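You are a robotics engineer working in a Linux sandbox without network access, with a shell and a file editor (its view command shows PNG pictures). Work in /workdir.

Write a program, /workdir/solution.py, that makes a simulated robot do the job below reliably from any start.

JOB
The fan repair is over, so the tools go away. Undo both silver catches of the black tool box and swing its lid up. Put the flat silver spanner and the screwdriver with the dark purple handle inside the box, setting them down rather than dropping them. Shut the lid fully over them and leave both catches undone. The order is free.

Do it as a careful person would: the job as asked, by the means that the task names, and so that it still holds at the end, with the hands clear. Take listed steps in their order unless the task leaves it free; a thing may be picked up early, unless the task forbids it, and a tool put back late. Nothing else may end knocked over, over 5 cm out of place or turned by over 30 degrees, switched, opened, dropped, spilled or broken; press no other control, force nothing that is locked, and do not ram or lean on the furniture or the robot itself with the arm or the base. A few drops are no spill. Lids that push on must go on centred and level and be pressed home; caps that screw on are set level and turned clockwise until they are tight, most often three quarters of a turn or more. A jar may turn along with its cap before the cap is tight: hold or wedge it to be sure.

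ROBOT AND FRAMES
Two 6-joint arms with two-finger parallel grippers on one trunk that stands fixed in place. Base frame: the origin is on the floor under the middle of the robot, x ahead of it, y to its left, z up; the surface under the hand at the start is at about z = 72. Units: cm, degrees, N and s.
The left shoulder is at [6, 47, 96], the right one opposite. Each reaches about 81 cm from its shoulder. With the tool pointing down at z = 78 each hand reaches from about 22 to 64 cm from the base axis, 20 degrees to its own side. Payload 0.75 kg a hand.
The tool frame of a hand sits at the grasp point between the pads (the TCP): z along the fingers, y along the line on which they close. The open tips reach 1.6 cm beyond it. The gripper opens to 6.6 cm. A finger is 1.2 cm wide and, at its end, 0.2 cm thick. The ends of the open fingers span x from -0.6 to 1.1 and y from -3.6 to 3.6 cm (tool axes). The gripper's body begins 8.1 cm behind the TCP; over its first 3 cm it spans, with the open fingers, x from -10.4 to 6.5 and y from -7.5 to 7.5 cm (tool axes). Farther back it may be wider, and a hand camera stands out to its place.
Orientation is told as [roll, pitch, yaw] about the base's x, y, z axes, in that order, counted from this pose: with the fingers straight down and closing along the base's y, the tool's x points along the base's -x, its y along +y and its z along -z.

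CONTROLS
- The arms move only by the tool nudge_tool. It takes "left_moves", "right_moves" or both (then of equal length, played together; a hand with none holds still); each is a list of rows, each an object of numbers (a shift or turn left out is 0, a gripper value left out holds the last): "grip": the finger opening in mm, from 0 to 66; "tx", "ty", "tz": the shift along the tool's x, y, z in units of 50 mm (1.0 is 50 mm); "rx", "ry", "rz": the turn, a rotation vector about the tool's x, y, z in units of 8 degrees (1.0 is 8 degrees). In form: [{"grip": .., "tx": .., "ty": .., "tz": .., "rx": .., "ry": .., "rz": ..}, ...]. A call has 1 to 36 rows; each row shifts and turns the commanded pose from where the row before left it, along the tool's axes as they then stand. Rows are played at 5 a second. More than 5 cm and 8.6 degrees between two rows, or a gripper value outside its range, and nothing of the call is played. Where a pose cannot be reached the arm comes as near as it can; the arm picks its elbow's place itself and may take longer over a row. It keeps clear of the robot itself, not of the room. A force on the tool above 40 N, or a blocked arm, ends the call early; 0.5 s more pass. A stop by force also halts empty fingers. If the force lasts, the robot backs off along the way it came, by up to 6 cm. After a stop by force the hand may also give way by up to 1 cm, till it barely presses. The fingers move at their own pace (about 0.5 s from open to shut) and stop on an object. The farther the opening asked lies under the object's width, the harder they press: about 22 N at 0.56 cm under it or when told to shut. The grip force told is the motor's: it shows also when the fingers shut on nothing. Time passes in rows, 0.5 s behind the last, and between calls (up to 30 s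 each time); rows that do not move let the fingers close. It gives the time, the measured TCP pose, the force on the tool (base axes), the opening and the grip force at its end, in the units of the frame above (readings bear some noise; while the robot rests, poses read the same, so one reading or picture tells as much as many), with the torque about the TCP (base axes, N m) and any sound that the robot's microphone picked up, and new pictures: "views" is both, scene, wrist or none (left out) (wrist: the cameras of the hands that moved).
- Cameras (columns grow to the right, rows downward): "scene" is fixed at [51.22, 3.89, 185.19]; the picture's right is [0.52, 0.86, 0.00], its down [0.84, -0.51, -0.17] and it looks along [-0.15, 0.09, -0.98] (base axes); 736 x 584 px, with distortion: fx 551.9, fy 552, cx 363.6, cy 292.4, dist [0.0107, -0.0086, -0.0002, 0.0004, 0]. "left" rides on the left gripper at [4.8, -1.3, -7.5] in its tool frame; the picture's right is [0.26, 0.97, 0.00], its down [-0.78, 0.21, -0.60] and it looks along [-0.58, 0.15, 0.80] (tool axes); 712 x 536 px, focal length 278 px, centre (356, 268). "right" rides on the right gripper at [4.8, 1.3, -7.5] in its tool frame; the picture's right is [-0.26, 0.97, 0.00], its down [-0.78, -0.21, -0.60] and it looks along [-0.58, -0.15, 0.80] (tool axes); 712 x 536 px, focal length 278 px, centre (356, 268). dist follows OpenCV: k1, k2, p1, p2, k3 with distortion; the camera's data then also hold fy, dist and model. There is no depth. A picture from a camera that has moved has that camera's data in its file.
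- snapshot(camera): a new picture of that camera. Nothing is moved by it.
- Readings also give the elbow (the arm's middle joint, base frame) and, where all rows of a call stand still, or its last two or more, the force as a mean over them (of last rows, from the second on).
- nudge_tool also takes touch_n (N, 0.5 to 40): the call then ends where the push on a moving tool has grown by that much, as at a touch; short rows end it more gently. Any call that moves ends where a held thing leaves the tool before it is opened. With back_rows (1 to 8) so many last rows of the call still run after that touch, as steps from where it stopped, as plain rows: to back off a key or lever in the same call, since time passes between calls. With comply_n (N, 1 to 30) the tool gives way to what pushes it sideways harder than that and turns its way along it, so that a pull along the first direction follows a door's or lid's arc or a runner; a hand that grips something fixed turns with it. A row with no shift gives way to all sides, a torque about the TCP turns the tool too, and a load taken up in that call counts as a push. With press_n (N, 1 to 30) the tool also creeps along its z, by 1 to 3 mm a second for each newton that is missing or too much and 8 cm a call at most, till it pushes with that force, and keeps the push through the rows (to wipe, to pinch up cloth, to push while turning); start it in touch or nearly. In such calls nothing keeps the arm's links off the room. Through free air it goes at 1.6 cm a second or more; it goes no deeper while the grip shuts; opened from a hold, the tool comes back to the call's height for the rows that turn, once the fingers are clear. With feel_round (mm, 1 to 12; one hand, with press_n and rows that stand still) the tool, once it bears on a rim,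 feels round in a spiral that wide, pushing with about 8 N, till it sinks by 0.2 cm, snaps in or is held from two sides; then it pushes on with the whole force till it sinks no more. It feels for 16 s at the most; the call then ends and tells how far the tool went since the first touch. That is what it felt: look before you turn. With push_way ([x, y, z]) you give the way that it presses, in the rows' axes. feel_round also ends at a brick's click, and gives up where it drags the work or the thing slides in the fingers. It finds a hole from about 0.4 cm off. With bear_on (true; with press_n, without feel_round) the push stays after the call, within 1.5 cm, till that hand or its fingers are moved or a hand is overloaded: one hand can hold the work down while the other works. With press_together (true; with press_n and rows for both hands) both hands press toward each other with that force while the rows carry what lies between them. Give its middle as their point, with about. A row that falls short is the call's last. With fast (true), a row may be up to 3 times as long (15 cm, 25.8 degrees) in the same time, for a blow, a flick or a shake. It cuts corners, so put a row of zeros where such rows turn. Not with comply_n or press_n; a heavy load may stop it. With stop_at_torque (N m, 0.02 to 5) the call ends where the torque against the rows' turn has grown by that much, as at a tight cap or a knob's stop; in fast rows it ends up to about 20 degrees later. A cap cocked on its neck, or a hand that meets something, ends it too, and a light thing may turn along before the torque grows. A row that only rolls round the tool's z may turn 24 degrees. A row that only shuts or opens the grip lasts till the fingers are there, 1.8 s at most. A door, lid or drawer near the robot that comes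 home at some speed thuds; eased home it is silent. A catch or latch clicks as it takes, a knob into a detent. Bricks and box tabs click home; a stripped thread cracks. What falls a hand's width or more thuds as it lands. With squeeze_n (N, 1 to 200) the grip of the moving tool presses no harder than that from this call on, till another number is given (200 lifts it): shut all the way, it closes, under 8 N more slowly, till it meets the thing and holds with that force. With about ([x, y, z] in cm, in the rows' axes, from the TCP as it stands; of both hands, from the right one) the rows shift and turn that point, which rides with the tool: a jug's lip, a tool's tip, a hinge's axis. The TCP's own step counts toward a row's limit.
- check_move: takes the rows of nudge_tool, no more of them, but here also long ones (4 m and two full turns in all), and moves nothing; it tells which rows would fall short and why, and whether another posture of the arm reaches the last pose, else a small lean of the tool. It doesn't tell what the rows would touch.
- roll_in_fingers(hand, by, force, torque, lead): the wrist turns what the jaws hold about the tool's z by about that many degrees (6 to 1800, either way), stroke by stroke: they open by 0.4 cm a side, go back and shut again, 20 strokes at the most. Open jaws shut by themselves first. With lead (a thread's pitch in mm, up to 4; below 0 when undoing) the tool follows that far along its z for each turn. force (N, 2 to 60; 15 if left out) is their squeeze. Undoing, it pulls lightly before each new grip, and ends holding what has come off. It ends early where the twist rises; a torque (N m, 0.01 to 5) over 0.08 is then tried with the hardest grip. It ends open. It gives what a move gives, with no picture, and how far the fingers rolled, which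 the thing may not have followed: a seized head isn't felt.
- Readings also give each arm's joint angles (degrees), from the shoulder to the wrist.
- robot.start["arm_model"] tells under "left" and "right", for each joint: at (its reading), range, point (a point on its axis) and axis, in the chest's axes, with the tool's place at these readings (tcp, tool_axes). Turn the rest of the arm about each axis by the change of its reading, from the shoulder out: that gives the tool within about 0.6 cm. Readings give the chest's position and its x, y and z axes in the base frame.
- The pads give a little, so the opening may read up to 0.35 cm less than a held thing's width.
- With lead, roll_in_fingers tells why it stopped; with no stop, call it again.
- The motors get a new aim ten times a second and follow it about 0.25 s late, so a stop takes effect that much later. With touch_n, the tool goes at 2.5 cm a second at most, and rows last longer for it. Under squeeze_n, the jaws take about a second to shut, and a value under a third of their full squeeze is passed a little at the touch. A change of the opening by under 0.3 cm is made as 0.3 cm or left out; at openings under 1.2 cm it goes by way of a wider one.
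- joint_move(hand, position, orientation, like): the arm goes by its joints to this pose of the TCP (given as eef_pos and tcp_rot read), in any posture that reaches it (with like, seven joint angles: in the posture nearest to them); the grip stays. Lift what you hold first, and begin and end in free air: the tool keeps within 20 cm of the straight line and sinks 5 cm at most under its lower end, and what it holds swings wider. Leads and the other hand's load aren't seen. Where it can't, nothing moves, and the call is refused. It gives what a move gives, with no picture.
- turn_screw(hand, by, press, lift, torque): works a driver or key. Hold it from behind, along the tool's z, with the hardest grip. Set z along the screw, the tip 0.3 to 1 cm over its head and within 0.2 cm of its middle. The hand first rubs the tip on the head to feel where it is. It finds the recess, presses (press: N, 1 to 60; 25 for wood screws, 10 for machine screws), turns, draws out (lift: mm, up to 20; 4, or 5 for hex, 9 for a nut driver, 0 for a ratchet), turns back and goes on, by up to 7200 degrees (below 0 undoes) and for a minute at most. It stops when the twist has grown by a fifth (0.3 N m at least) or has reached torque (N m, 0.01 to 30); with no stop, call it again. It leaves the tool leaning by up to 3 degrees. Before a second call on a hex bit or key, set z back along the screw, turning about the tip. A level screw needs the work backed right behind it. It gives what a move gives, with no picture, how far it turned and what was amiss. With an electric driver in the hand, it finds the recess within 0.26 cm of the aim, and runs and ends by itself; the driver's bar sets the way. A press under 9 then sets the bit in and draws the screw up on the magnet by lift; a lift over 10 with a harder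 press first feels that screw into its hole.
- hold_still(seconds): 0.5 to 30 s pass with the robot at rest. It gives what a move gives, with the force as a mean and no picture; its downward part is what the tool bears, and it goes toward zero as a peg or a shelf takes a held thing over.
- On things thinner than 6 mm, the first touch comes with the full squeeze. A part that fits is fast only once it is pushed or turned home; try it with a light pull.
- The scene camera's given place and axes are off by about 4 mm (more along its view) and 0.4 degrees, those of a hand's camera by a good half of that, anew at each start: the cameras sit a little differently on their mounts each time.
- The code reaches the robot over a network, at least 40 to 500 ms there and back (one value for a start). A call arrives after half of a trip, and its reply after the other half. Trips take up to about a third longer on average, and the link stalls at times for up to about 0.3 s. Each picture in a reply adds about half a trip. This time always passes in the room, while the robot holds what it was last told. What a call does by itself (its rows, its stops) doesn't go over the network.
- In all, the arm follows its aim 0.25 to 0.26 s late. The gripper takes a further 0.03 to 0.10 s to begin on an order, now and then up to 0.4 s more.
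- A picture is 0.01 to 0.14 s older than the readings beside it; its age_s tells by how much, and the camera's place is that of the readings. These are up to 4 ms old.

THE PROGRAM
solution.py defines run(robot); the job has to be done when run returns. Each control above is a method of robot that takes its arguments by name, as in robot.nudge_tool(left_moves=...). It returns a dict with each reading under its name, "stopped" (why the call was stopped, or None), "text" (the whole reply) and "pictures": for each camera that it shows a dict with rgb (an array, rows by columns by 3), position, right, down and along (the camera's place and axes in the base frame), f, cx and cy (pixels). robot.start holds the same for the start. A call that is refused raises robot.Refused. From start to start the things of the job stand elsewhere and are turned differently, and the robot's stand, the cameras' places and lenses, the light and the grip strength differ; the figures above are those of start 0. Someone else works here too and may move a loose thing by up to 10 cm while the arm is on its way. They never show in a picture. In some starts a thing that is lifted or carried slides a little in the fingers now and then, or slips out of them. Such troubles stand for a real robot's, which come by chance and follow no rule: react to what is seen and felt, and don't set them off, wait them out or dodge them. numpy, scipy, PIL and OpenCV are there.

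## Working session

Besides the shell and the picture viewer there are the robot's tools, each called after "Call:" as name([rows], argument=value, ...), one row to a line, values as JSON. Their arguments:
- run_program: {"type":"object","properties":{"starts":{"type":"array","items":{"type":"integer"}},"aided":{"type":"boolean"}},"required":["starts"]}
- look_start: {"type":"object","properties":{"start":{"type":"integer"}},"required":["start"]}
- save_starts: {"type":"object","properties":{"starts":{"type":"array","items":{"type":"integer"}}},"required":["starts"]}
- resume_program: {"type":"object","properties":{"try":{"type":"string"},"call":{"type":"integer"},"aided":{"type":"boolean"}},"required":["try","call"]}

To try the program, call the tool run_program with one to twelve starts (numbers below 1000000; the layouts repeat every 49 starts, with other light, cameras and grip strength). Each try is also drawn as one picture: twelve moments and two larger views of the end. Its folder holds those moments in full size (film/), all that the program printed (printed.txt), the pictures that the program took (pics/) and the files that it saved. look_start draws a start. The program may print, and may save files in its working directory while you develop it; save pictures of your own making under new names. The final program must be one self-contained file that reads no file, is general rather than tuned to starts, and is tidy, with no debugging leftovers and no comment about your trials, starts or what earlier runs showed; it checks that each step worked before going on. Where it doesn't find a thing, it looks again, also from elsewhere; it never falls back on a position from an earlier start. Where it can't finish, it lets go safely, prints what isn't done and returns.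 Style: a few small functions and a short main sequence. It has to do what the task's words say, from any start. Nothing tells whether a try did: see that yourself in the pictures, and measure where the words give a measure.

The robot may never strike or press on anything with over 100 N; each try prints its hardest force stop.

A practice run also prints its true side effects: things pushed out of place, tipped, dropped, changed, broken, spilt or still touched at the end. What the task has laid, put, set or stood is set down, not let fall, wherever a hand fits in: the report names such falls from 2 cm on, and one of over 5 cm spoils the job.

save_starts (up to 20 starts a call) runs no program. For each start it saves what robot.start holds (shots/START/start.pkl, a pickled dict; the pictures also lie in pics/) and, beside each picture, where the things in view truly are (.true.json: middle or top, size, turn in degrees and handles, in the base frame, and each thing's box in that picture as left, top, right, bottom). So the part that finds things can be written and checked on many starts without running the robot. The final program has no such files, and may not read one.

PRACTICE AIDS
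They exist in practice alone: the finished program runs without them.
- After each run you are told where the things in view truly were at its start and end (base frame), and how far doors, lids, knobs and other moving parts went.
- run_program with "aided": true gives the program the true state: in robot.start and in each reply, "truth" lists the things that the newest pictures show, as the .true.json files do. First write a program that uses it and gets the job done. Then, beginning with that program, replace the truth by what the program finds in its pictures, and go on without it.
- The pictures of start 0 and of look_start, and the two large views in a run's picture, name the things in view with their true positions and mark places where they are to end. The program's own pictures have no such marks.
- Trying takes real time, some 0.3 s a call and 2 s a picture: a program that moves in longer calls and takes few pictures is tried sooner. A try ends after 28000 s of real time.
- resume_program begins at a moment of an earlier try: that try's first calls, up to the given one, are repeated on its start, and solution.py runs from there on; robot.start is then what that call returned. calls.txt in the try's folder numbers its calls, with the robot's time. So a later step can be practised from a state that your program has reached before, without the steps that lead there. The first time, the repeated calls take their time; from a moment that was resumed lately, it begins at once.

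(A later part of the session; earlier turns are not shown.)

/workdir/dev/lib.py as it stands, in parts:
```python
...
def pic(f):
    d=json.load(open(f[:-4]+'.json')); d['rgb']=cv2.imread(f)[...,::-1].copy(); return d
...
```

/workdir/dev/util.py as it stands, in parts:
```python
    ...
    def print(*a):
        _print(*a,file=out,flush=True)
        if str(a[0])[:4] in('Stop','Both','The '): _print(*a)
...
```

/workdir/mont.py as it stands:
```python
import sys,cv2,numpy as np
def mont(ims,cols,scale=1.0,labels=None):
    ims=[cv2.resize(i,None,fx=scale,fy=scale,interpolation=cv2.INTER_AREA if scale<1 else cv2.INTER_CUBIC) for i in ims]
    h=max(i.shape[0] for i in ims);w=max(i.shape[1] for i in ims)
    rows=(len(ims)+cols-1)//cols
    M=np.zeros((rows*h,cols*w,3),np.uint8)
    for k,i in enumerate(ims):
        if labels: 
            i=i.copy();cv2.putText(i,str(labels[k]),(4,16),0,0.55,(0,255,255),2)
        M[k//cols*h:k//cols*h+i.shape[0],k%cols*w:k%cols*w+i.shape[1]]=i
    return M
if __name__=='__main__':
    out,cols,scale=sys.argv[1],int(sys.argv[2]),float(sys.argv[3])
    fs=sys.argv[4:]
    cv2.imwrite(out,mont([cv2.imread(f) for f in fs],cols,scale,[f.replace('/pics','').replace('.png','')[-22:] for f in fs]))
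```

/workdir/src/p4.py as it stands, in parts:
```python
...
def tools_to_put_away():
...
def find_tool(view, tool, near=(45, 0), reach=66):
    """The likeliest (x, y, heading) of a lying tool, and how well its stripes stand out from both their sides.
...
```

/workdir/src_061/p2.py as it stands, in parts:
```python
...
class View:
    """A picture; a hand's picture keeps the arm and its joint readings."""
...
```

View /workdir/v/m.png

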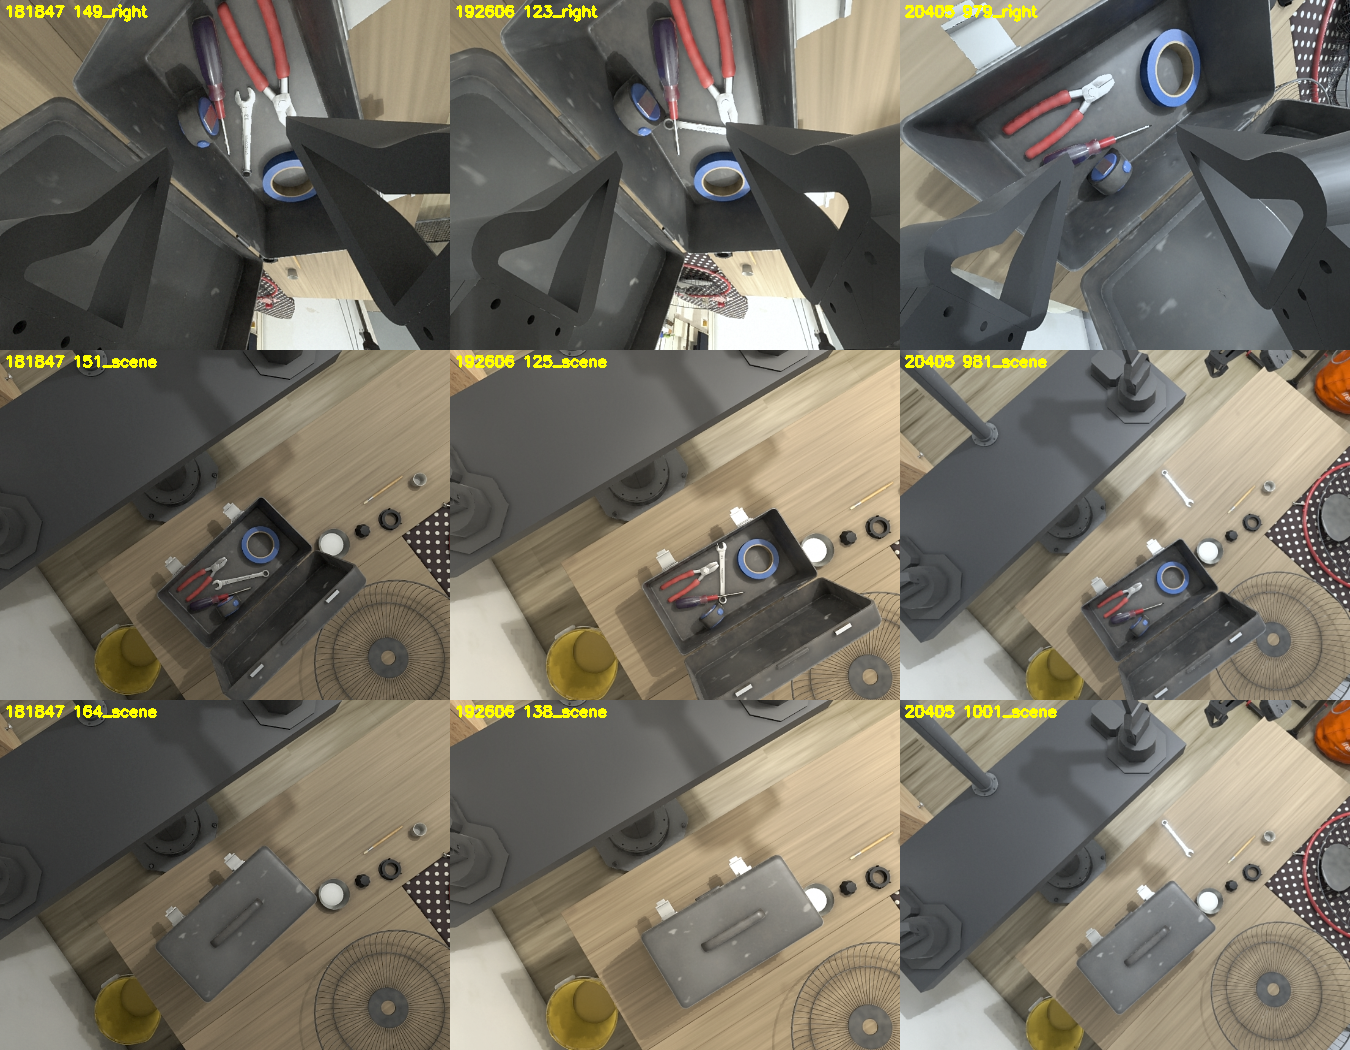

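View /workdir/runs/065_start20405/film.png

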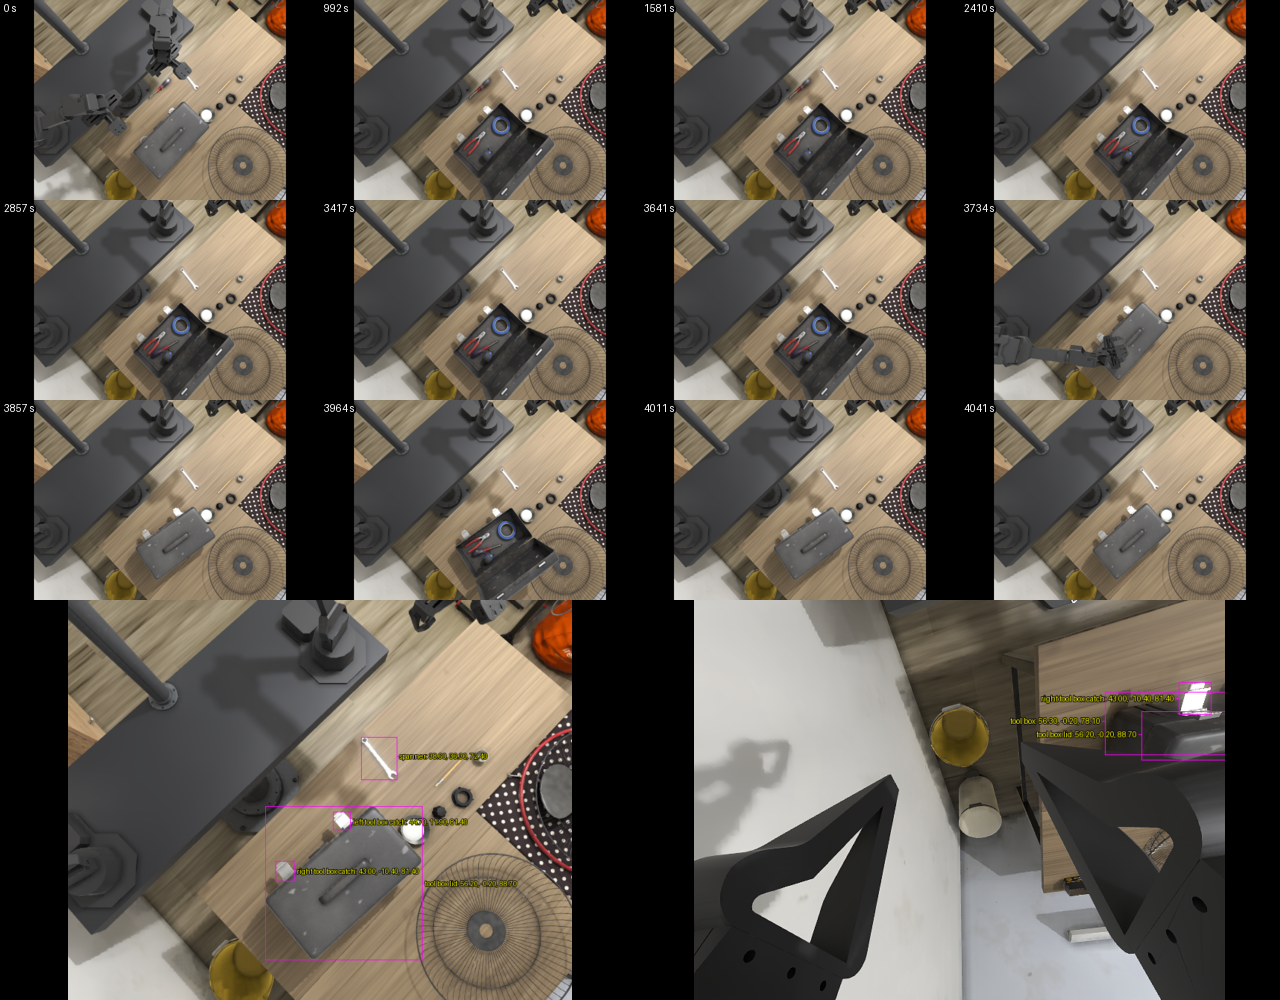

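```bash
cd /workdir; cat src/p4.py src/p45.py src/p6.py src/p7.py
```

```text
# ---------------------------------------------------------------- finding the tools

CELL = 0.25
SEEN = 0.42     # the least score of a tool that is really there


def silver(red, green, blue):
    return (red + green + blue) / 3 - 2 * np.maximum(red - blue - 0.15, 0)


def scarlet(red, green, blue):
    return red - np.maximum(green, blue)


def purple(red, green, blue):
    return 6 * np.minimum((red + blue) / 2 - green, 0.3 - (red - green) / 2)


class Tool:
    """A tool along its own x. Stripes (colour, from, to, width) tell its look, balls (x, radius) its shape."""

    def __init__(self, name, height, width, balance, rolls, stripes, balls):
        self.name, self.height, self.width, self.balance, self.stripes = name, height, width, balance, stripes
        self.opening, self.rolls, self.grasp = width + 1.8, rolls, balance
        self.shape = np.array([(x, 0, 0, radius) for x, radius in balls])
        self.spot, self.level = None, TABLE     # where it was last seen, as x, y, heading, and the height under it
        self.stowed, self.misses = False, 0

    def held_by(self, arm):
        return arm.holding and abs(arm.gap - self.width) < 0.75

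    def seen_at(self, spot):
        """A tool that looks the same from both ends keeps the heading it had."""
        if self.spot is not None and not self.balance and abs(wrapped(spot[2] - self.spot[2])) > 90:
            spot = spot + (0, 0, 180)
        self.spot = spot

    @property
    def rest(self):
        return flat_pose(self.spot) @ shift(z=self.level)

    @property
    def finger_room(self):
        """The space that the open fingers need, as an obstacle."""
        reach = self.opening / 2 + 1
        return block(self.rest @ shift(self.grasp), (-2, -reach, 0), (2, reach, 5))

    def balls_in(self, frame):
        return place(inverse(frame) @ self.rest @ shift(z=self.height), self.shape[:, :3])


def rolls_up_to(most, step, cost):
    """Sideways tilts of the hand, each with its cost."""
    return [(roll, cost * (roll / most) ** 2) for roll in range(-most, most + 1, step)]


def tools_to_put_away():
    spanner = Tool("spanner", height=0.4, width=1.5, balance=0.0, rolls=rolls_up_to(9, 3, 12),
                   stripes=[(silver, x, x + 4.5, 1.5) for x in (-6.9, -2.4, 2.1)],
                   balls=[(-7.5, 1.2), (-5, 0.8), (-2.5, 0.8), (0, 0.8), (2.5, 0.8), (5, 0.9), (7.2, 1.5)])
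    screwdriver = Tool("screwdriver", height=1.4, width=2.6, balance=-4.5, rolls=rolls_up_to(40, 5, 1.5),
                       stripes=[(purple, -9, -3.5, 2.6), (scarlet, -0.7, 2, 1.3)],
                       balls=[(-8.3, 1.4), (-6, 1.4), (-4, 1.4), (-2, 1.1), (1, 0.7), (4, 0.4), (7, 0.4), (9.3, 0.4)])
    return [spanner, screwdriver]


def top_view(view, frame, reach):
    """Log colours of a square of the frame's xy plane, rows along its y."""
    x, y = np.meshgrid(*[np.arange(-reach, reach + CELL / 2, CELL)] * 2)
    pixels = view.pixels(place(frame, np.stack([x, y, 0 * x], -1)))
    return np.array([view.sample(view.logs[..., channel], pixels) for channel in range(3)])


def find_tool(view, tool, near=(45, 0), reach=66):
    """The likeliest (x, y, heading) of a lying tool, and how well its stripes stand out from both their sides.

    A search round the tool's last spot keeps close to it, and a fainter match is enough at that very spot.
    Any other search keeps off the picture's border, where every bright patch looks like a stripe."""
    logs = top_view(view, shift(*near[:2], tool.level + tool.height), reach)
    maps = {colour: colour(*logs) for colour, *_ in tool.stripes}
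    maps = {colour: np.fmax(values, np.nanmedian(values)) for colour, values in maps.items()}
    middle, best = reach / CELL, (0.0, None)
    away = CELL * np.hypot(*np.indices(logs[0].shape) - middle)
    inward = CELL * distance_transform_edt(np.isfinite(logs[0]))
    maps["favour"] = np.float32(np.where(away < 3, 1.6, away < 6) if near is tool.spot else inward > 3)
    for heading in range(0, 360, 3):
        turn = cv2.getRotationMatrix2D((middle, middle), heading, 1)
        turned_maps = {name: cv2.warpAffine(values, turn, values.shape, borderMode=cv2.BORDER_REPLICATE)
                       for name, values in maps.items()}
        score = turned_maps["favour"] ** len(tool.stripes)
        for colour, start, end, width in tool.stripes:
            mean = cv2.blur(turned_maps[colour], (round((end - start) / CELL) | 1, round(0.85 * width / CELL) | 1))
            sides = np.maximum(*(np.roll(mean, round(side * (width / 2 + 1.7) / CELL), 0) for side in (-1, 1)))
            score = score * np.roll(np.maximum(mean - sides, 0), -round((start + end) / 2 / CELL), 1)
        _, top, _, cell = cv2.minMaxLoc(score)
        x, y, _ = place(flat_pose((*near[:2], heading)), [(*CELL * (np.array(cell) - middle), 0)])[0]
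        if top > best[0] and 17 < x < 70 and -56 < y < 62:
            best = top, np.array([x, y, heading])
    return best[1], best[0] ** (1 / len(tool.stripes))


# ---------------------------------------------------------------- paths at the tools

HOLDS = np.transpose(grid(np.arange(-40, 41, 10), [0, 180]))      # the hand's lean along a tool, and its flip
FLOOR = TABLE + 0.4     # inside the box
HEAPS = 0, 0, 2.3, 2.3, 0, 1.2, 0, 0        # how high above the floor a tool that has slipped in is sought, try by try
SET_ASIDE_COST = 4


class Surface:
    """A level surface, the resting poses that are to be tried on it, and the things that lie there."""
    REACH = 55

    def __init__(self, frame, rests, tools):
        self.frame, self.rests, self.tools = frame, rests, tools
        self.eye, self.room = np.array([0, 0, 100]), np.full((1, 1), 10.0)

    def cells(self, points):
        """Where points of the surface's frame show on it from the camera, as (column, row) of its map."""
        behind = self.eye + (points - self.eye) * self.eye[Z] / (self.eye[Z] - points[..., 2:])
        return (behind[..., :2] + self.REACH) / CELL

    def lookup(self, image, points):
        return map_coordinates(image, np.moveaxis(self.cells(points), -1, 0)[::-1], order=1, mode="nearest")

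    def hidden_by(self, corners):
        """A map of what a body with these corners hides from the camera."""
        hull = cv2.convexHull(np.int32(self.cells(place(inverse(self.frame), corners))))
        return cv2.fillConvexPoly(np.zeros([round(2 * self.REACH / CELL) + 1] * 2, np.uint8), hull, 1)

    def map_things(self, view, screen, grain, known):
        """Map the room round what the screen hides and all that stands out from the grain, but for the known tools."""
        to_surface, logs = inverse(self.frame), top_view(view, self.frame, self.REACH)
        self.eye, light = place(to_surface, view.pose[None, :3, 3])[0], logs.mean(0)
        spots = place(to_surface, self.rests[:, :3, 3])
        usual = [np.nanmedian(self.lookup(channel, spots)) for channel in logs - light]
        odd = ~(np.linalg.norm(logs - light - np.reshape(usual, (3, 1, 1)), axis=0) < 0.2)
        for band, kind, size, least in ((light, cv2.MORPH_TOPHAT, 17, 0.4), (light, cv2.MORPH_BLACKHAT, 17, 0.4),
                                        (logs[0], cv2.MORPH_TOPHAT, 7, grain)):
            odd |= cv2.morphologyEx(np.nan_to_num(band), kind, np.ones((size, size))) > least
        odd = cv2.morphologyEx(np.uint8(odd), cv2.MORPH_OPEN, np.ones((2, 2)))
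        for tool in known:
            cv2.polylines(odd, [np.int32(self.cells(tool.balls_in(self.frame)))], False, 0, round(4 / CELL))
        self.room = CELL * cv2.distanceTransform(1 - (odd | self.hidden_by(screen)), cv2.DIST_L2, 5)

    def crowding(self, poses, shape):
        """How deep a shape at these poses reaches into other things; it counts less high up and on a flat tool."""
        points, size = place(inverse(self.frame) @ poses, shape[:, :3]), shape[:, 3] + 0.8
        likely = np.clip(1.6 - (points[..., Z] - shape[:, 3]) / 6, 0, 1)
        depth = likely * np.maximum(size - self.lookup(self.room, points), 0)
        for tool in self.tools:
            gaps = np.linalg.norm(points[..., None, :] - tool.balls_in(self.frame), axis=-1) - tool.shape[:, 3]
            depth += tool.height ** 2 * np.maximum(size - gaps.min(-1), 0)
        return depth.sum(-1)

    def free_rests(self, tool, blocks, most_crowding):
        """The resting poses in which the tool fits between the obstacles and the other things."""
        poses = self.rests @ shift(z=tool.height)
        room = (distance(blocks, place(poses, tool.shape[:, :3])) - tool.shape[:, 3]).min(-1)
        return self.rests[(room > 1) & (self.crowding(poses, tool.shape) < most_crowding)]


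def across_grain(view):
    """The heading across the table's grain, away from the robot."""
    slope_y, slope_x = np.gradient(cv2.GaussianBlur(top_view(view, shift(50, 10, TABLE), 30).mean(0), (0, 0), 1))
    return np.angle(np.nanmean(np.exp(2j * np.arctan2(slope_y, slope_x))), deg=True) / 2


def way_to_edge(view, frame):
    """How far the table is seen to go on along the frame's x: up to the first long and clear step in colour."""
    red, green, blue = top_view(view, frame, 30)[..., round(30 / CELL):]
    bands = np.nan_to_num([green, 3 * (red - green), 3 * (green - blue)])
    bands = np.array([cv2.blur(band, (2, 21)) for band in bands])
    steps = np.linalg.norm(bands[..., 5:] - bands[..., :-5], axis=0) + np.isnan(green[:, 5:])
    return CELL * np.r_[np.median(steps, axis=0) > 0.11, True].argmax()


def hand_paths(tool, rests, hold, roll):
    """The hand comes down to a tool that rests at these poses, at last along its fingers, till a tip bears."""
    lean, flip = hold
    (lean_sin, roll_sin), (lean_cos, roll_cos) = np.sin(np.radians([lean, roll])), np.cos(np.radians([lean, roll]))
    sink = ((tool.height - (tool.width / 2 + 0.2) * abs(roll_sin)) / roll_cos - 0.6 * abs(lean_sin)) / lean_cos
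    grasp = shift(tool.grasp, 0, tool.height) @ rot(X, roll) @ rot(Y, lean) @ rot(Z, flip) @ shift(z=-sink)
    up = np.array([13, 9, 6, 2.5, 0])
    sideways = -np.clip(up, 0, 1.3) * roll_sin / roll_cos
    return rests[..., None, :, :] @ (shift(0, sideways, up) @ grasp @ DOWN @ inverse(PAD))


def held_shape(tool, hold):
    """The tool's balls in the frame of the hand that holds it."""
    in_hand = inverse(hand_paths(tool, np.eye(4), hold, 0)[-1]) @ shift(z=tool.height)
    return np.c_[place(in_hand, tool.shape[:, :3]), tool.shape[:, 3]]


class Handling:
    """What it costs to take a tool up or set it down, for each arm, hold and resting pose, at the best roll.

    A snug tool touches the obstacles already, so only the hand has to keep clear of them."""

    def __init__(self, arms, tool, rests, rolls, blocks, room, surface=None, snug=False):
        self.rests = rests
        costs = np.full((len(arms), len(HOLDS), len(rests), len(rolls)), np.inf)
        hand, body = hand_shape(tool.opening), hand_shape(0, 0)
        for (i, hold), (j, (roll, cost)) in itertools.product(enumerate(HOLDS), enumerate(rolls)):
            if (place(hand_paths(tool, np.eye(4), hold, roll)[-1], body[:, :3])[:, Z] - body[:, 3]).min() > 1.7:
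                paths = hand_paths(tool, rests, hold, roll)
                shape = hand if snug else np.vstack([hand, held_shape(tool, hold)])
                costs[:, i, :, j] = [path_costs(arm, paths, shape, blocks, room) for arm in arms]
                costs[:, i, :, j] += (hold[0] / 30) ** 2 + cost
                if surface:
                    reached = np.isfinite(costs[:, i, :, j]).any(0)
                    costs[:, i, reached, j] += surface.crowding(paths[reached, -1], hand) / 2
        if surface:
            costs += 1.5 * surface.crowding(rests @ shift(z=tool.height), tool.shape)[:, None]
        self.costs, self.rolls = costs.min(-1), np.array(rolls)[costs.argmin(-1), 0]


def hand_view(bench, arm, target, pose):
    """A picture of a place from above, taken from as close to a joint pose as may be; nothing if out of reach."""
    q = viewpoints(arm, (*target[:2], TABLE), bench.blocks(), 1, 25, 23, 32)
    if not len(q):
        return None
    bench.move(arm, q[np.linalg.norm(q - pose, axis=1).argmin()], 6.6, views="wrist")
    return View(arm.reply["pictures"][arm.hand], arm)


def shows(view, tool, *where, screens=()):
    """Note the tool's spot if the picture shows it; a bright strip along the edge of a screen doesn't count."""
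    spot, score = find_tool(view, tool, *where) if view else (None, 0)
    if score < SEEN or distance(screens, np.linspace(view.pose[:3, 3], (*spot[:2], TABLE + 1), 40)[:-5]).min() < 1:
        return False
    tool.seen_at(spot)
    return True


def peer(bench, arm, tool, near, pose):
    screens = [] if near is tool.spot else box_blocks(flat_pose(bench.box), bench.lid, bench.undone)
    return shows(hand_view(bench, arm, near, pose), tool, near, 22, screens=screens)


def locate(bench, tool):
    """Find a tool in the scene picture, or else with the hands' cameras.

    Gives the scene picture, or nothing if the open lid may be hiding the tool."""
    view = bench.look()
    if shows(view, tool):
        return view
    places = [bench.box, *itertools.product((28, 42, 56), range(-30, 56, 14))]
    for near in places if tool.spot is None else [tool.spot] + places:
        if any(peer(bench, arm, tool, near, arm.joints) for arm in bench.arms[::1 if near[1] > 0 else -1]):
            return bench.look()
    if bench.lid == SHUT:
        raise Unfinished(f"the {tool.name} was not found")
    return None


def find_tools(bench):
    for tool in bench.tools:
        view = locate(bench, tool)
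    bench.table_rests = table_rests(bench, view)


def lies_inside(bench, tool):
    return bench.lid == OPEN and (abs((inverse(flat_pose(bench.box)) @ tool.rest)[:2, 3]) < (10, 19.5)).all()


def lid_corners(bench, lid):
    return place(flat_pose(bench.box) @ lid_swing(lid), np.transpose(grid([-10.5, 10.5], [-20, 20], [84.4, 89])))


def table_rests(bench, view):
    """Resting poses round the box and the tools, out to the table's front edge and left end, which follow its grain."""
    axes, stretch = rot(Z, across_grain(view)), [(-4, 0, 0), (4, 0, 0)]
    known = np.vstack([place(flat_pose(bench.box), np.transpose(grid([-9, 9], [-19, 19], [0]))),
                       *(place(tool.rest, stretch) for tool in bench.tools)]) @ axes[:3, :3]
    (front, right, _), (_, left, _) = known.min(0), known.max(0)
    front += 4 - way_to_edge(view, axes @ shift(front + 2, (left + right) / 2, TABLE) @ rot(Z, 180))
    left += max(way_to_edge(view, axes @ shift(front + 28, left, TABLE) @ rot(Z, 90)) - 10, 0)
    rests = flat_pose(grid(np.arange(22, 60, 2), np.arange(-50, 50, 2), np.arange(0, 360, 20))) @ shift(z=TABLE)
    depth, side, _ = place(inverse(axes) @ rests, stretch).T
    return rests[((depth > front) & (side > right) & (side < left)).all(0)]


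def table_surface(bench, view, others):
    beside_box = (abs(place(inverse(flat_pose(bench.box)), bench.table_rests[:, :3, 3]))[:, :2] > (13, 23)).any(1)
    table = Surface(shift(40, 0, TABLE), bench.table_rests[beside_box], others)
    table.map_things(view, lid_corners(bench, bench.lid), 0.14, others)
    return table


def box_surface(bench, view, others):
    """The floor of the box; what lies on it shows only while the lid is open."""
    frame = flat_pose(bench.box) @ shift(z=FLOOR)
    rests = frame @ flat_pose(grid(np.arange(-6, 6.1), np.arange(-12, 12.1, 1.5), np.arange(0, 360, 15)))
    floor = Surface(frame, rests, others)
    if bench.lid == OPEN:
        floor.map_things(view, lid_corners(bench, OPEN), 0.5, bench.tools)
    return floor


def next_carry(bench, tool, view):
    """The easiest series of carries into the box: its cost, its first carry, and whether to do that before opening.

    A tool is set aside on the table first where that brings it into the other arm's reach, or out of the way of the
    lid or a catch. A carry is (arm, hold, roll, next resting pose, roll there)."""
    arms, here, slipped = bench.arms, tool.rest[None], lies_inside(bench, tool)
    others = [other for other in bench.tools if other is not tool]
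    floor, opened = box_surface(bench, view, others), box_blocks(flat_pose(bench.box), OPEN, (-1, 1))
    inside = floor.free_rests(tool, opened, np.inf)
    put = Handling(arms, tool, inside, rolls_up_to(30, 10, 1.5), ROBOT + opened, 0.3, floor)
    now = later = bench.blocks(-5)
    if bench.lid == SHUT:       # the box may shift while it is opened, most of all towards its front
        later = ROBOT + WALLS + [(pose, half + 1) for pose, half in opened]
        later += box_blocks(flat_pose(bench.box) @ shift(1.8), None, (-1, 1))
    if slipped:
        take = Handling(arms, tool, here, tool.rolls, later, 0, floor, snug=True)
    else:
        take = Handling(arms, tool, here, tool.rolls, later, 0.3)
    costs, early = take.costs + put.costs, False
    table = table_surface(bench, view, others)
    rests = table.free_rests(tool, now + [other.finger_room for other in others], 0.3)
    if costs.min() > 2 * SET_ASIDE_COST and len(rests) and not slipped:
        rolls = [roll for roll in tool.rolls if roll[0] in (-15, 0, 15)]
        first = Handling(arms, tool, here, tool.rolls, now, 0.3)
        aside = Handling(arms, tool, rests, rolls_up_to(10, 10, 1.5), now, 0.8, table)
        soon = Handling(arms, tool, rests, rolls, now, 0.8, table).costs
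        again = Handling(arms, tool, rests, rolls, later, 0.8, table).costs
        hidden = table.lookup(table.hidden_by(lid_corners(bench, OPEN)), place(inverse(table.frame), rests[:, :3, 3]))
        onward = SET_ASIDE_COST + 6.0 * hidden + (again + put.costs.min(-1, keepdims=True)).min((0, 1))
        twice = SET_ASIDE_COST + (soon + (aside.costs + onward).min(-1, keepdims=True)).min((0, 1))
        detours = first.costs + aside.costs + np.minimum(onward, twice)
        if detours.min() < costs.min():
            early = detours.min() + SET_ASIDE_COST < np.where(hidden, np.inf, take.costs + again + onward).min()
            take, put, costs = first, aside, detours
    best = hand, hold, rest = np.unravel_index(costs.argmin(), costs.shape)
    return costs[best], (arms[hand], HOLDS[hold], take.rolls[hand, hold, 0], put.rests[rest], put.rolls[best]), early


def easiest_grasp(bench, tool, view):
    """Choose where to grip the tool, and give its next carry. Among the things in the box that may be off balance."""
    plans = {}
    for offset in (0, -1.5, 1.5, -3, 3) if lies_inside(bench, tool) else (0,):
        tool.grasp = tool.balance + offset
        plans[tool.grasp] = next_carry(bench, tool, view)
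    tool.grasp = min(plans, key=lambda grasp: plans[grasp][0] + abs(grasp - tool.balance) / 6)
    return plans[tool.grasp]


def come_down(arm, path, within, depths=(0.3,)):
    """Lower the hand, to these depths beyond the path's end, until it bears. Tells whether that is near the end."""
    if arm.follow(path[1:-1], pace=1.5) and arm.short_of(path[-2]) < 1.3:
        arm.settle(path[-2], 0.15)
        for goal in (raised(path[-1], path, -depth) for depth in depths):
            if not arm.follow([goal], pace=0.5, free=False) or (arm.tool - link_poses(arm.side, goal)[2])[Z, 3] > 0.35:
                break
    down = arm.short_of(path[-1]) < within
    arm.jams += [arm.tool] * (not down)
    return down


def go_up(arm, path):
    arm.follow(path[-2::-1] if arm.short_of(path[-1]) < 3 else path[:1], pace=1.2)


def raised(q, path, height):
    """A joint pose moved back along the last stretch of a hand's path."""
    return q + height / 2.5 * (path[-2] - path[-1])


def take_up(bench, arm, tool, path):
    """Tells whether the tool is held. Level jaws ease off the table before they shut; tilted jaws sink as they shut."""
    bench.move(arm, path[0], tool.opening)
    deeper = 0.15 * min(tool.misses, 2)
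    if come_down(arm, path, 1.15, np.add((0.3, 0.6, 0.9), deeper)):
        grasp = raised(arm.joints, path, 0.1 - deeper / 2 - 1.1 * abs(arm.tool[Z, Y]))
        arm.follow([grasp], free=False)
        if arm.short_of(grasp) > 0.25:
            arm.follow([grasp])
        arm.follow([grasp], 0, free=False)
        if arm.holding and not tool.held_by(arm):
            arm.follow([grasp], arm.gap + 1, free=False)
    go_up(arm, path)
    tool.misses = 0 if tool.held_by(arm) else tool.misses + 1
    return tool.held_by(arm)


def set_down(bench, arm, tool, hold, path, within):
    """The hand lets go only if it gets this near to the path's end. Tells whether it did."""
    bench.move(arm, path[0], load=[held_shape(tool, hold)])
    down = arm.holding and come_down(arm, path, within)
    if down:
        arm.follow([arm.joints], tool.opening, pace=0.3, free=False)
    go_up(arm, path)
    return down


def aimed_path(bench, tool, sure, arm, hold, roll):
    """The hand's path to a tool, refined with its camera as far as is in reach.

    Nothing if the camera does not show the tool at its spot, unless that is sure enough without."""
    def path_to(rest):
        return joints_for(arm.side, hand_paths(tool, rest, hold, roll))

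    spot, planned = tool.spot, tool.rest
    if not peer(bench, arm, tool, spot, path_to(planned)[0]) or step_size(inverse(planned) @ tool.rest) > 2.5:
        tool.spot = spot
        if not sure:
            return None
    paths = (path_to(planned @ fraction(inverse(planned) @ tool.rest, share)) for share in np.linspace(1, 0, 6))
    return next(path for path in paths if not np.isnan(path).any())


def carry(bench, tool, source, arm, hold, rest, roll):
    """Take a tool up and set it down at rest; if that fails, it is taken back. Then look where the hand left it.

    Gives a new scene picture if the tool is seen there."""
    taken, target = take_up(bench, arm, tool, source), joints_for(arm.side, hand_paths(tool, rest, hold, roll))
    try:
        laid = taken and set_down(bench, arm, tool, hold, target, 3.4)      # it may come to lie on a low thing
    finally:
        if arm.holding:
            set_down(bench, arm, tool, hold, source, np.inf)
    if not taken:
        return None
    left = arm.parted_at @ inverse(hand_paths(tool, np.eye(4), hold, roll)[-1])
    tool.spot, tool.level = np.r_[left[:2, 3], angle_of(left[1, 0], left[0, 0])], TABLE
    seen, view = peer(bench, arm, tool, tool.spot, arm.joints), bench.look()
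    if not seen and not shows(view, tool, tool.spot, 22):
        shows(view, tool)
    tool.stowed = laid and lies_inside(bench, tool)
    return view if seen else None


def advance(bench, tool):
    """Bring a tool into the open box; while that is shut, to a place from which it can go in. Tells whether it did.

    A tool that has slipped into the box is taken up again and laid on a free place."""
    before, view, heaps = None, None, list(HEAPS)
    for _ in range(14):
        view = not tool.stowed and (view or locate(bench, tool))
        slipped = lies_inside(bench, tool)
        if not view or slipped and not heaps:
            break
        tool.level = FLOOR + heaps.pop(0) if slipped else TABLE
        cost, (arm, hold, roll, *goal), early = easiest_grasp(bench, tool, view)
        if cost == np.inf:
            if slipped:
                continue
            break
        if bench.lid == SHUT and not early:
            return True
        sure, before = before is not None and corner_shift(before, tool.spot) < 2, tool.spot
        source = aimed_path(bench, tool, sure, arm, hold, roll)
        if source is None:
            view = None
        elif clearance(arm.side, source, hand_shape(tool.opening), bench.blocks(-5)).min() > -0.2:    # or plan anew
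            view = carry(bench, tool, source, arm, hold, *goal)
    if not tool.stowed and lies_inside(bench, tool):
        print(f"Not done: the {tool.name} slipped into the box and could not be laid down anew.")
        tool.stowed = True
    return tool.stowed


def advance_tools(bench):
    """Gives the tools that are stuck. The first one gets a second turn, as the other may have been in its way."""
    stuck = [tool for tool in bench.tools if not advance(bench, tool)]
    return [tool for tool in stuck if tool is bench.tools[-1] or not advance(bench, tool)]


def make_room(bench, tool):
    """Slide the shut box away from the robot until that opens a way into it for the tool. Tells whether it did."""
    front = flat_pose(bench.home)[:3, X]
    for away, turn in ((5, 0), (3, -12), (3, 12)):
        view, trial = bench.look(), copy.copy(bench)
        trial.box = bench.home + away * np.sign(front[X]) * front + (0, 0, turn)
        slides = has_room(bench, trial.box) and slide_plan(bench, trial.box)[1]
        if slides and lid_in_reach(bench, trial.box) and next_carry(trial, tool, view)[0] < np.inf:
            slide_box(bench, trial.box)
            if next_carry(bench, tool, bench.look())[0] < np.inf:
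                return True
    return False


def undo_catches(bench):
    for side in sorted((-1, 1), key=lambda side: catch_plan(bench, side, bench.box)[0]):
        undo_catch(bench, side)
    return_box(bench)
    bench.undone_looks = catch_looks(bench.look(), bench.box)


def open_lid(bench, stuck=()):
    if any(make_room(bench, tool) for tool in stuck or advance_tools(bench)) or stuck:
        advance_tools(bench)
    swing_lid(bench, OPEN)


def put_tools_in(bench):
    """If the open lid hides a tool or bars the way to it, the lid is shut once more while the tool is moved."""
    stuck = advance_tools(bench)
    if stuck:
        swing_lid(bench, SHUT)
        open_lid(bench, stuck)
        for tool in advance_tools(bench):
            raise Unfinished(f"the {tool.name} could not be brought into the box")


def shut_lid(bench):
    """A catch that no longer looks as it did when undone is pushed down again."""
    swing_lid(bench, SHUT)
    changes = abs(catch_looks(bench.look(), bench.box) - bench.undone_looks).mean(1)
    for side in itertools.compress((-1, 1), changes > 0.25):
        undo_catch(bench, side)
    return_box(bench)


def let_go(arm):
    """Open the hand; what it still holds is lowered first, until it touches down."""
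    if arm.holding:
        down = joints_for(arm.side, shift(z=np.linspace(0, TABLE + TIP - arm.tool[Z, 3], 12)) @ arm.tool)
        arm.follow([arm.joints, *down[~np.isnan(down[:, 0])]], pace=1.5, free=False, touch_n=20)
    arm.follow([arm.joints], max(arm.gap, 4), free=False)


def withdraw(bench):
    for arm in bench.arms:
        try:
            let_go(arm)
            travel(arm, PARKED, bench.blocks())
        except (Unfinished, bench.robot.Refused) as trouble:
            print(f"The {arm.hand} hand is not clear: {trouble}")


STEPS = [("find the box", survey), ("find the tools", find_tools), ("clear the tools out of the way", advance_tools),
         ("undo the catches", undo_catches), ("open the lid", open_lid), ("put the tools in", put_tools_in),
         ("shut the lid", shut_lid)]


def run(robot):
    bench = Bench(robot)
    for done, (_, step) in enumerate(STEPS):
        try:
            step(bench)
        except Exception as trouble:
            print(f"Stopped: {trouble}. Not done: {', '.join(name for name, _ in STEPS[done:])}.")
            withdraw(bench)
            return
    print("Both tools are in the box, the lid is shut and the catches are undone.")
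```

```bash
cd /workdir; cat > /tmp/d1.py <<'E'
exec(open('/workdir/dev/lib.py').read())
import glob
fs=sorted(glob.glob('/workdir/runs/065_start20405/pics/*_scene.png'), key=lambda f:int(f.split('/')[-1].split('_')[0]))
print(len(fs))
for f in fs[:14]+fs[14::25]:
    v=View(pic(f))
    sp,sd=tools_to_put_away()
    a=find_tool(v,sp); b=find_tool(v,sd)
    print(f.split('/')[-1], np.round(a[0],1), round(a[1],2), '|', b[0] if b[0] is None else np.round(b[0],1), round(b[1],2), flush=True)
E
time python /tmp/d1.py; cat dev/lib.py; ls runs/065_start20405/pics | sort -n | head -60 | tr '\n' ' '
```

```text
101
000_scene.png [ 41.3  35.3 348. ] 0.27 | [ 29.6  17.1 267. ] 0.51
004_scene.png [ 39.   35.6 351. ] 0.39 | [ 29.6  17.1 267. ] 0.49
046_scene.png [ 39.   35.6 351. ] 0.4 | [ 29.6  17.1 267. ] 0.5
047_scene.png [ 39.   35.9 351. ] 0.39 | [ 29.6  17.1 267. ] 0.5
048_scene.png [ 39.   35.6 351. ] 0.39 | [ 29.6  17.1 267. ] 0.5
070_scene.png [ 39.   35.8 354. ] 0.4 | [ 29.6  17.1 267. ] 0.5
071_scene.png [ 39.   35.8 354. ] 0.4 | [ 29.6  17.1 267. ] 0.5
072_scene.png [ 39.   35.6 351. ] 0.39 | [ 29.6  17.1 267. ] 0.49
093_scene.png [ 39.   35.6 351. ] 0.4 | [ 29.6  17.1 267. ] 0.5
094_scene.png [ 39.   35.6 351. ] 0.4 | [ 29.6  17.1 267. ] 0.49
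096_scene.png [ 39.   35.9 351. ] 0.38 | [ 30.   15.9 138. ] 0.11
105_scene.png [ 39.   35.8 354. ] 0.39 | [ 29.6  17.1 267. ] 0.5
107_scene.png [ 39.   35.9 351. ] 0.4 | [ 29.6  17.1 267. ] 0.47
117_scene.png [ 39.   35.6 351. ] 0.4 | [ 29.6  17.1 267. ] 0.49
118_scene.png [ 39.   35.8 354. ] 0.39 | [ 29.6  17.1 267. ] 0.5
393_scene.png [ 39.   35.6 351. ] 0.4 | [ 29.6  17.1 267. ] 0.45
711_scene.png [ 39.   35.6 351. ] 0.4 | [59.1 -7.4 75. ] 0.85
965_scene.png [ 39.   35.6 351. ] 0.39 | [66.7 44.1 75. ] 0.05
import sys,time,json,glob,os
sys.path.insert(0,'/workdir')
exec(''.join(open(f).read() for f in sorted(glob.glob('/workdir/src/p*.py')))+open('/workdir/dev/util.py').read())
from mont import mont
def load(run):
    b,log=pickle.load(open(run+'/log.pkl','rb'))
    class R: start={'left_joint angles':[0]*7,'right_joint angles':[0]*7}
    arms={h:Arm(R,h) for h in('left','right')}; V=[]
    for l in log:
        a=arms.get(l['h'])
        if l.get('close'): continue
        if a: a.reply={a.hand+'_joint angles':np.insert(l['q'],2,0)}
        V.append(View(l['pic'],a))
    return b,list(arms.values()),V
def shot(n):
    s=pickle.load(open(f'/workdir/shots/{n}/start.pkl','rb')); th={t['name']:t for t in json.load(open(f'/workdir/shots/{n}/pics/000_scene.true.json'))['things']}
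    return s,th
def dots(v,P,col,im=None,r=12):
    im=(255*(v.rgb[...,::-1]/255)**.7).astype(np.uint8) if im is None else im
    for p in P:
        if abs(p).max()<2000: cv2.circle(im,tuple(np.round(p*16).astype(int).tolist()),r,col,-1,cv2.LINE_AA,4)
    return im
def tri(P,i,a,j,b):
    a=turned(P[i],a); b=turned(P[j],b); d=P[j,:3,3]-P[i,:3,3]
    n=np.cross(a,b); t=(np.cross(d,b)*n).sum(1)/(n*n).sum(1); return P[i,:3,3]+a*t[:,None],np.linalg.norm(n,axis=1)
def pic(f):
    d=json.load(open(f[:-4]+'.json')); d['rgb']=cv2.imread(f)[...,::-1].copy(); return d
def st(f): return pickle.load(open(f,'rb'))[0]
def sview(f,s):
    v=View(pic(f)); v.pose=s['scene_pose']; return v
class FakeArm:
    def __bool__(s): return True
def views_of(run):
    out=[]
    for d in pickle.load(open(f'/workdir/runs/{run}/views.pkl','rb')):
        v=View.__new__(View); v.rgb,v.lens,v.pose=d['rgb'],d['lens'],d['pose']; v.arm=FakeArm() if d['hand'] else None; v.d=d
        v.logs=np.log(cv2.GaussianBlur(v.rgb.astype(np.float32),(0,0),0.7)+4); v.warmth,v.light=v.logs[...,0]-v.logs[...,2],v.logs.mean(-1); out.append(v)
    return out
def overlay(v,b,lid,k=2):
    B=flat_pose(b); P=outline(place(inverse(B),v.pose[None,:3,3])[0],lid,24)[0]; px=v.pixels(place(B,P)); lo=np.maximum(px.min(0)-20,0).astype(int); hi=(px.max(0)+20).astype(int)
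    im=cv2.resize(dots(v,[],0)[lo[1]:hi[1],lo[0]:hi[0]],None,fx=k,fy=k,interpolation=cv2.INTER_CUBIC)
    return dots(v,(px-lo+.5)*k-.5,(0,255,0),im,12)
def topim(v,F,r):
    l=top_view(v,F,r); return (255*np.clip(np.exp(np.nan_to_num(l))/np.nanpercentile(np.exp(l),98),0,1)**.6).astype(np.uint8)[::-1].transpose(1,2,0).copy()
000_left.json 000_left.png 000_right.json 000_right.png 000_scene.json 000_scene.png 004_scene.json 004_scene.png 005_left.json 005_left.png 007_left.json 007_left.png 008_left.json 008_left.png 010_left.json 010_left.png 012_left.json 012_left.png 014_left.json 014_left.png 017_left.json 017_left.png 018_left.json 018_left.png 020_left.json 020_left.png 021_left.json 021_left.png 026_right.json 026_right.png 028_right.json 028_right.png 029_right.json 029_right.png 031_right.json 031_right.png 032_right.json 032_right.png 034_right.json 034_right.png 036_right.json 036_right.png 037_right.json 037_right.png 041_right.json 041_right.png 042_right.json 042_right.png 046_scene.json 046_scene.png 047_scene.json 047_scene.png 048_scene.json 048_scene.png 049_right.json 049_right.png 053_left.json 053_left.png 056_right.json 056_right.png 
real	0m21.425s
user	0m28.904s
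sys	0m1.399s
```

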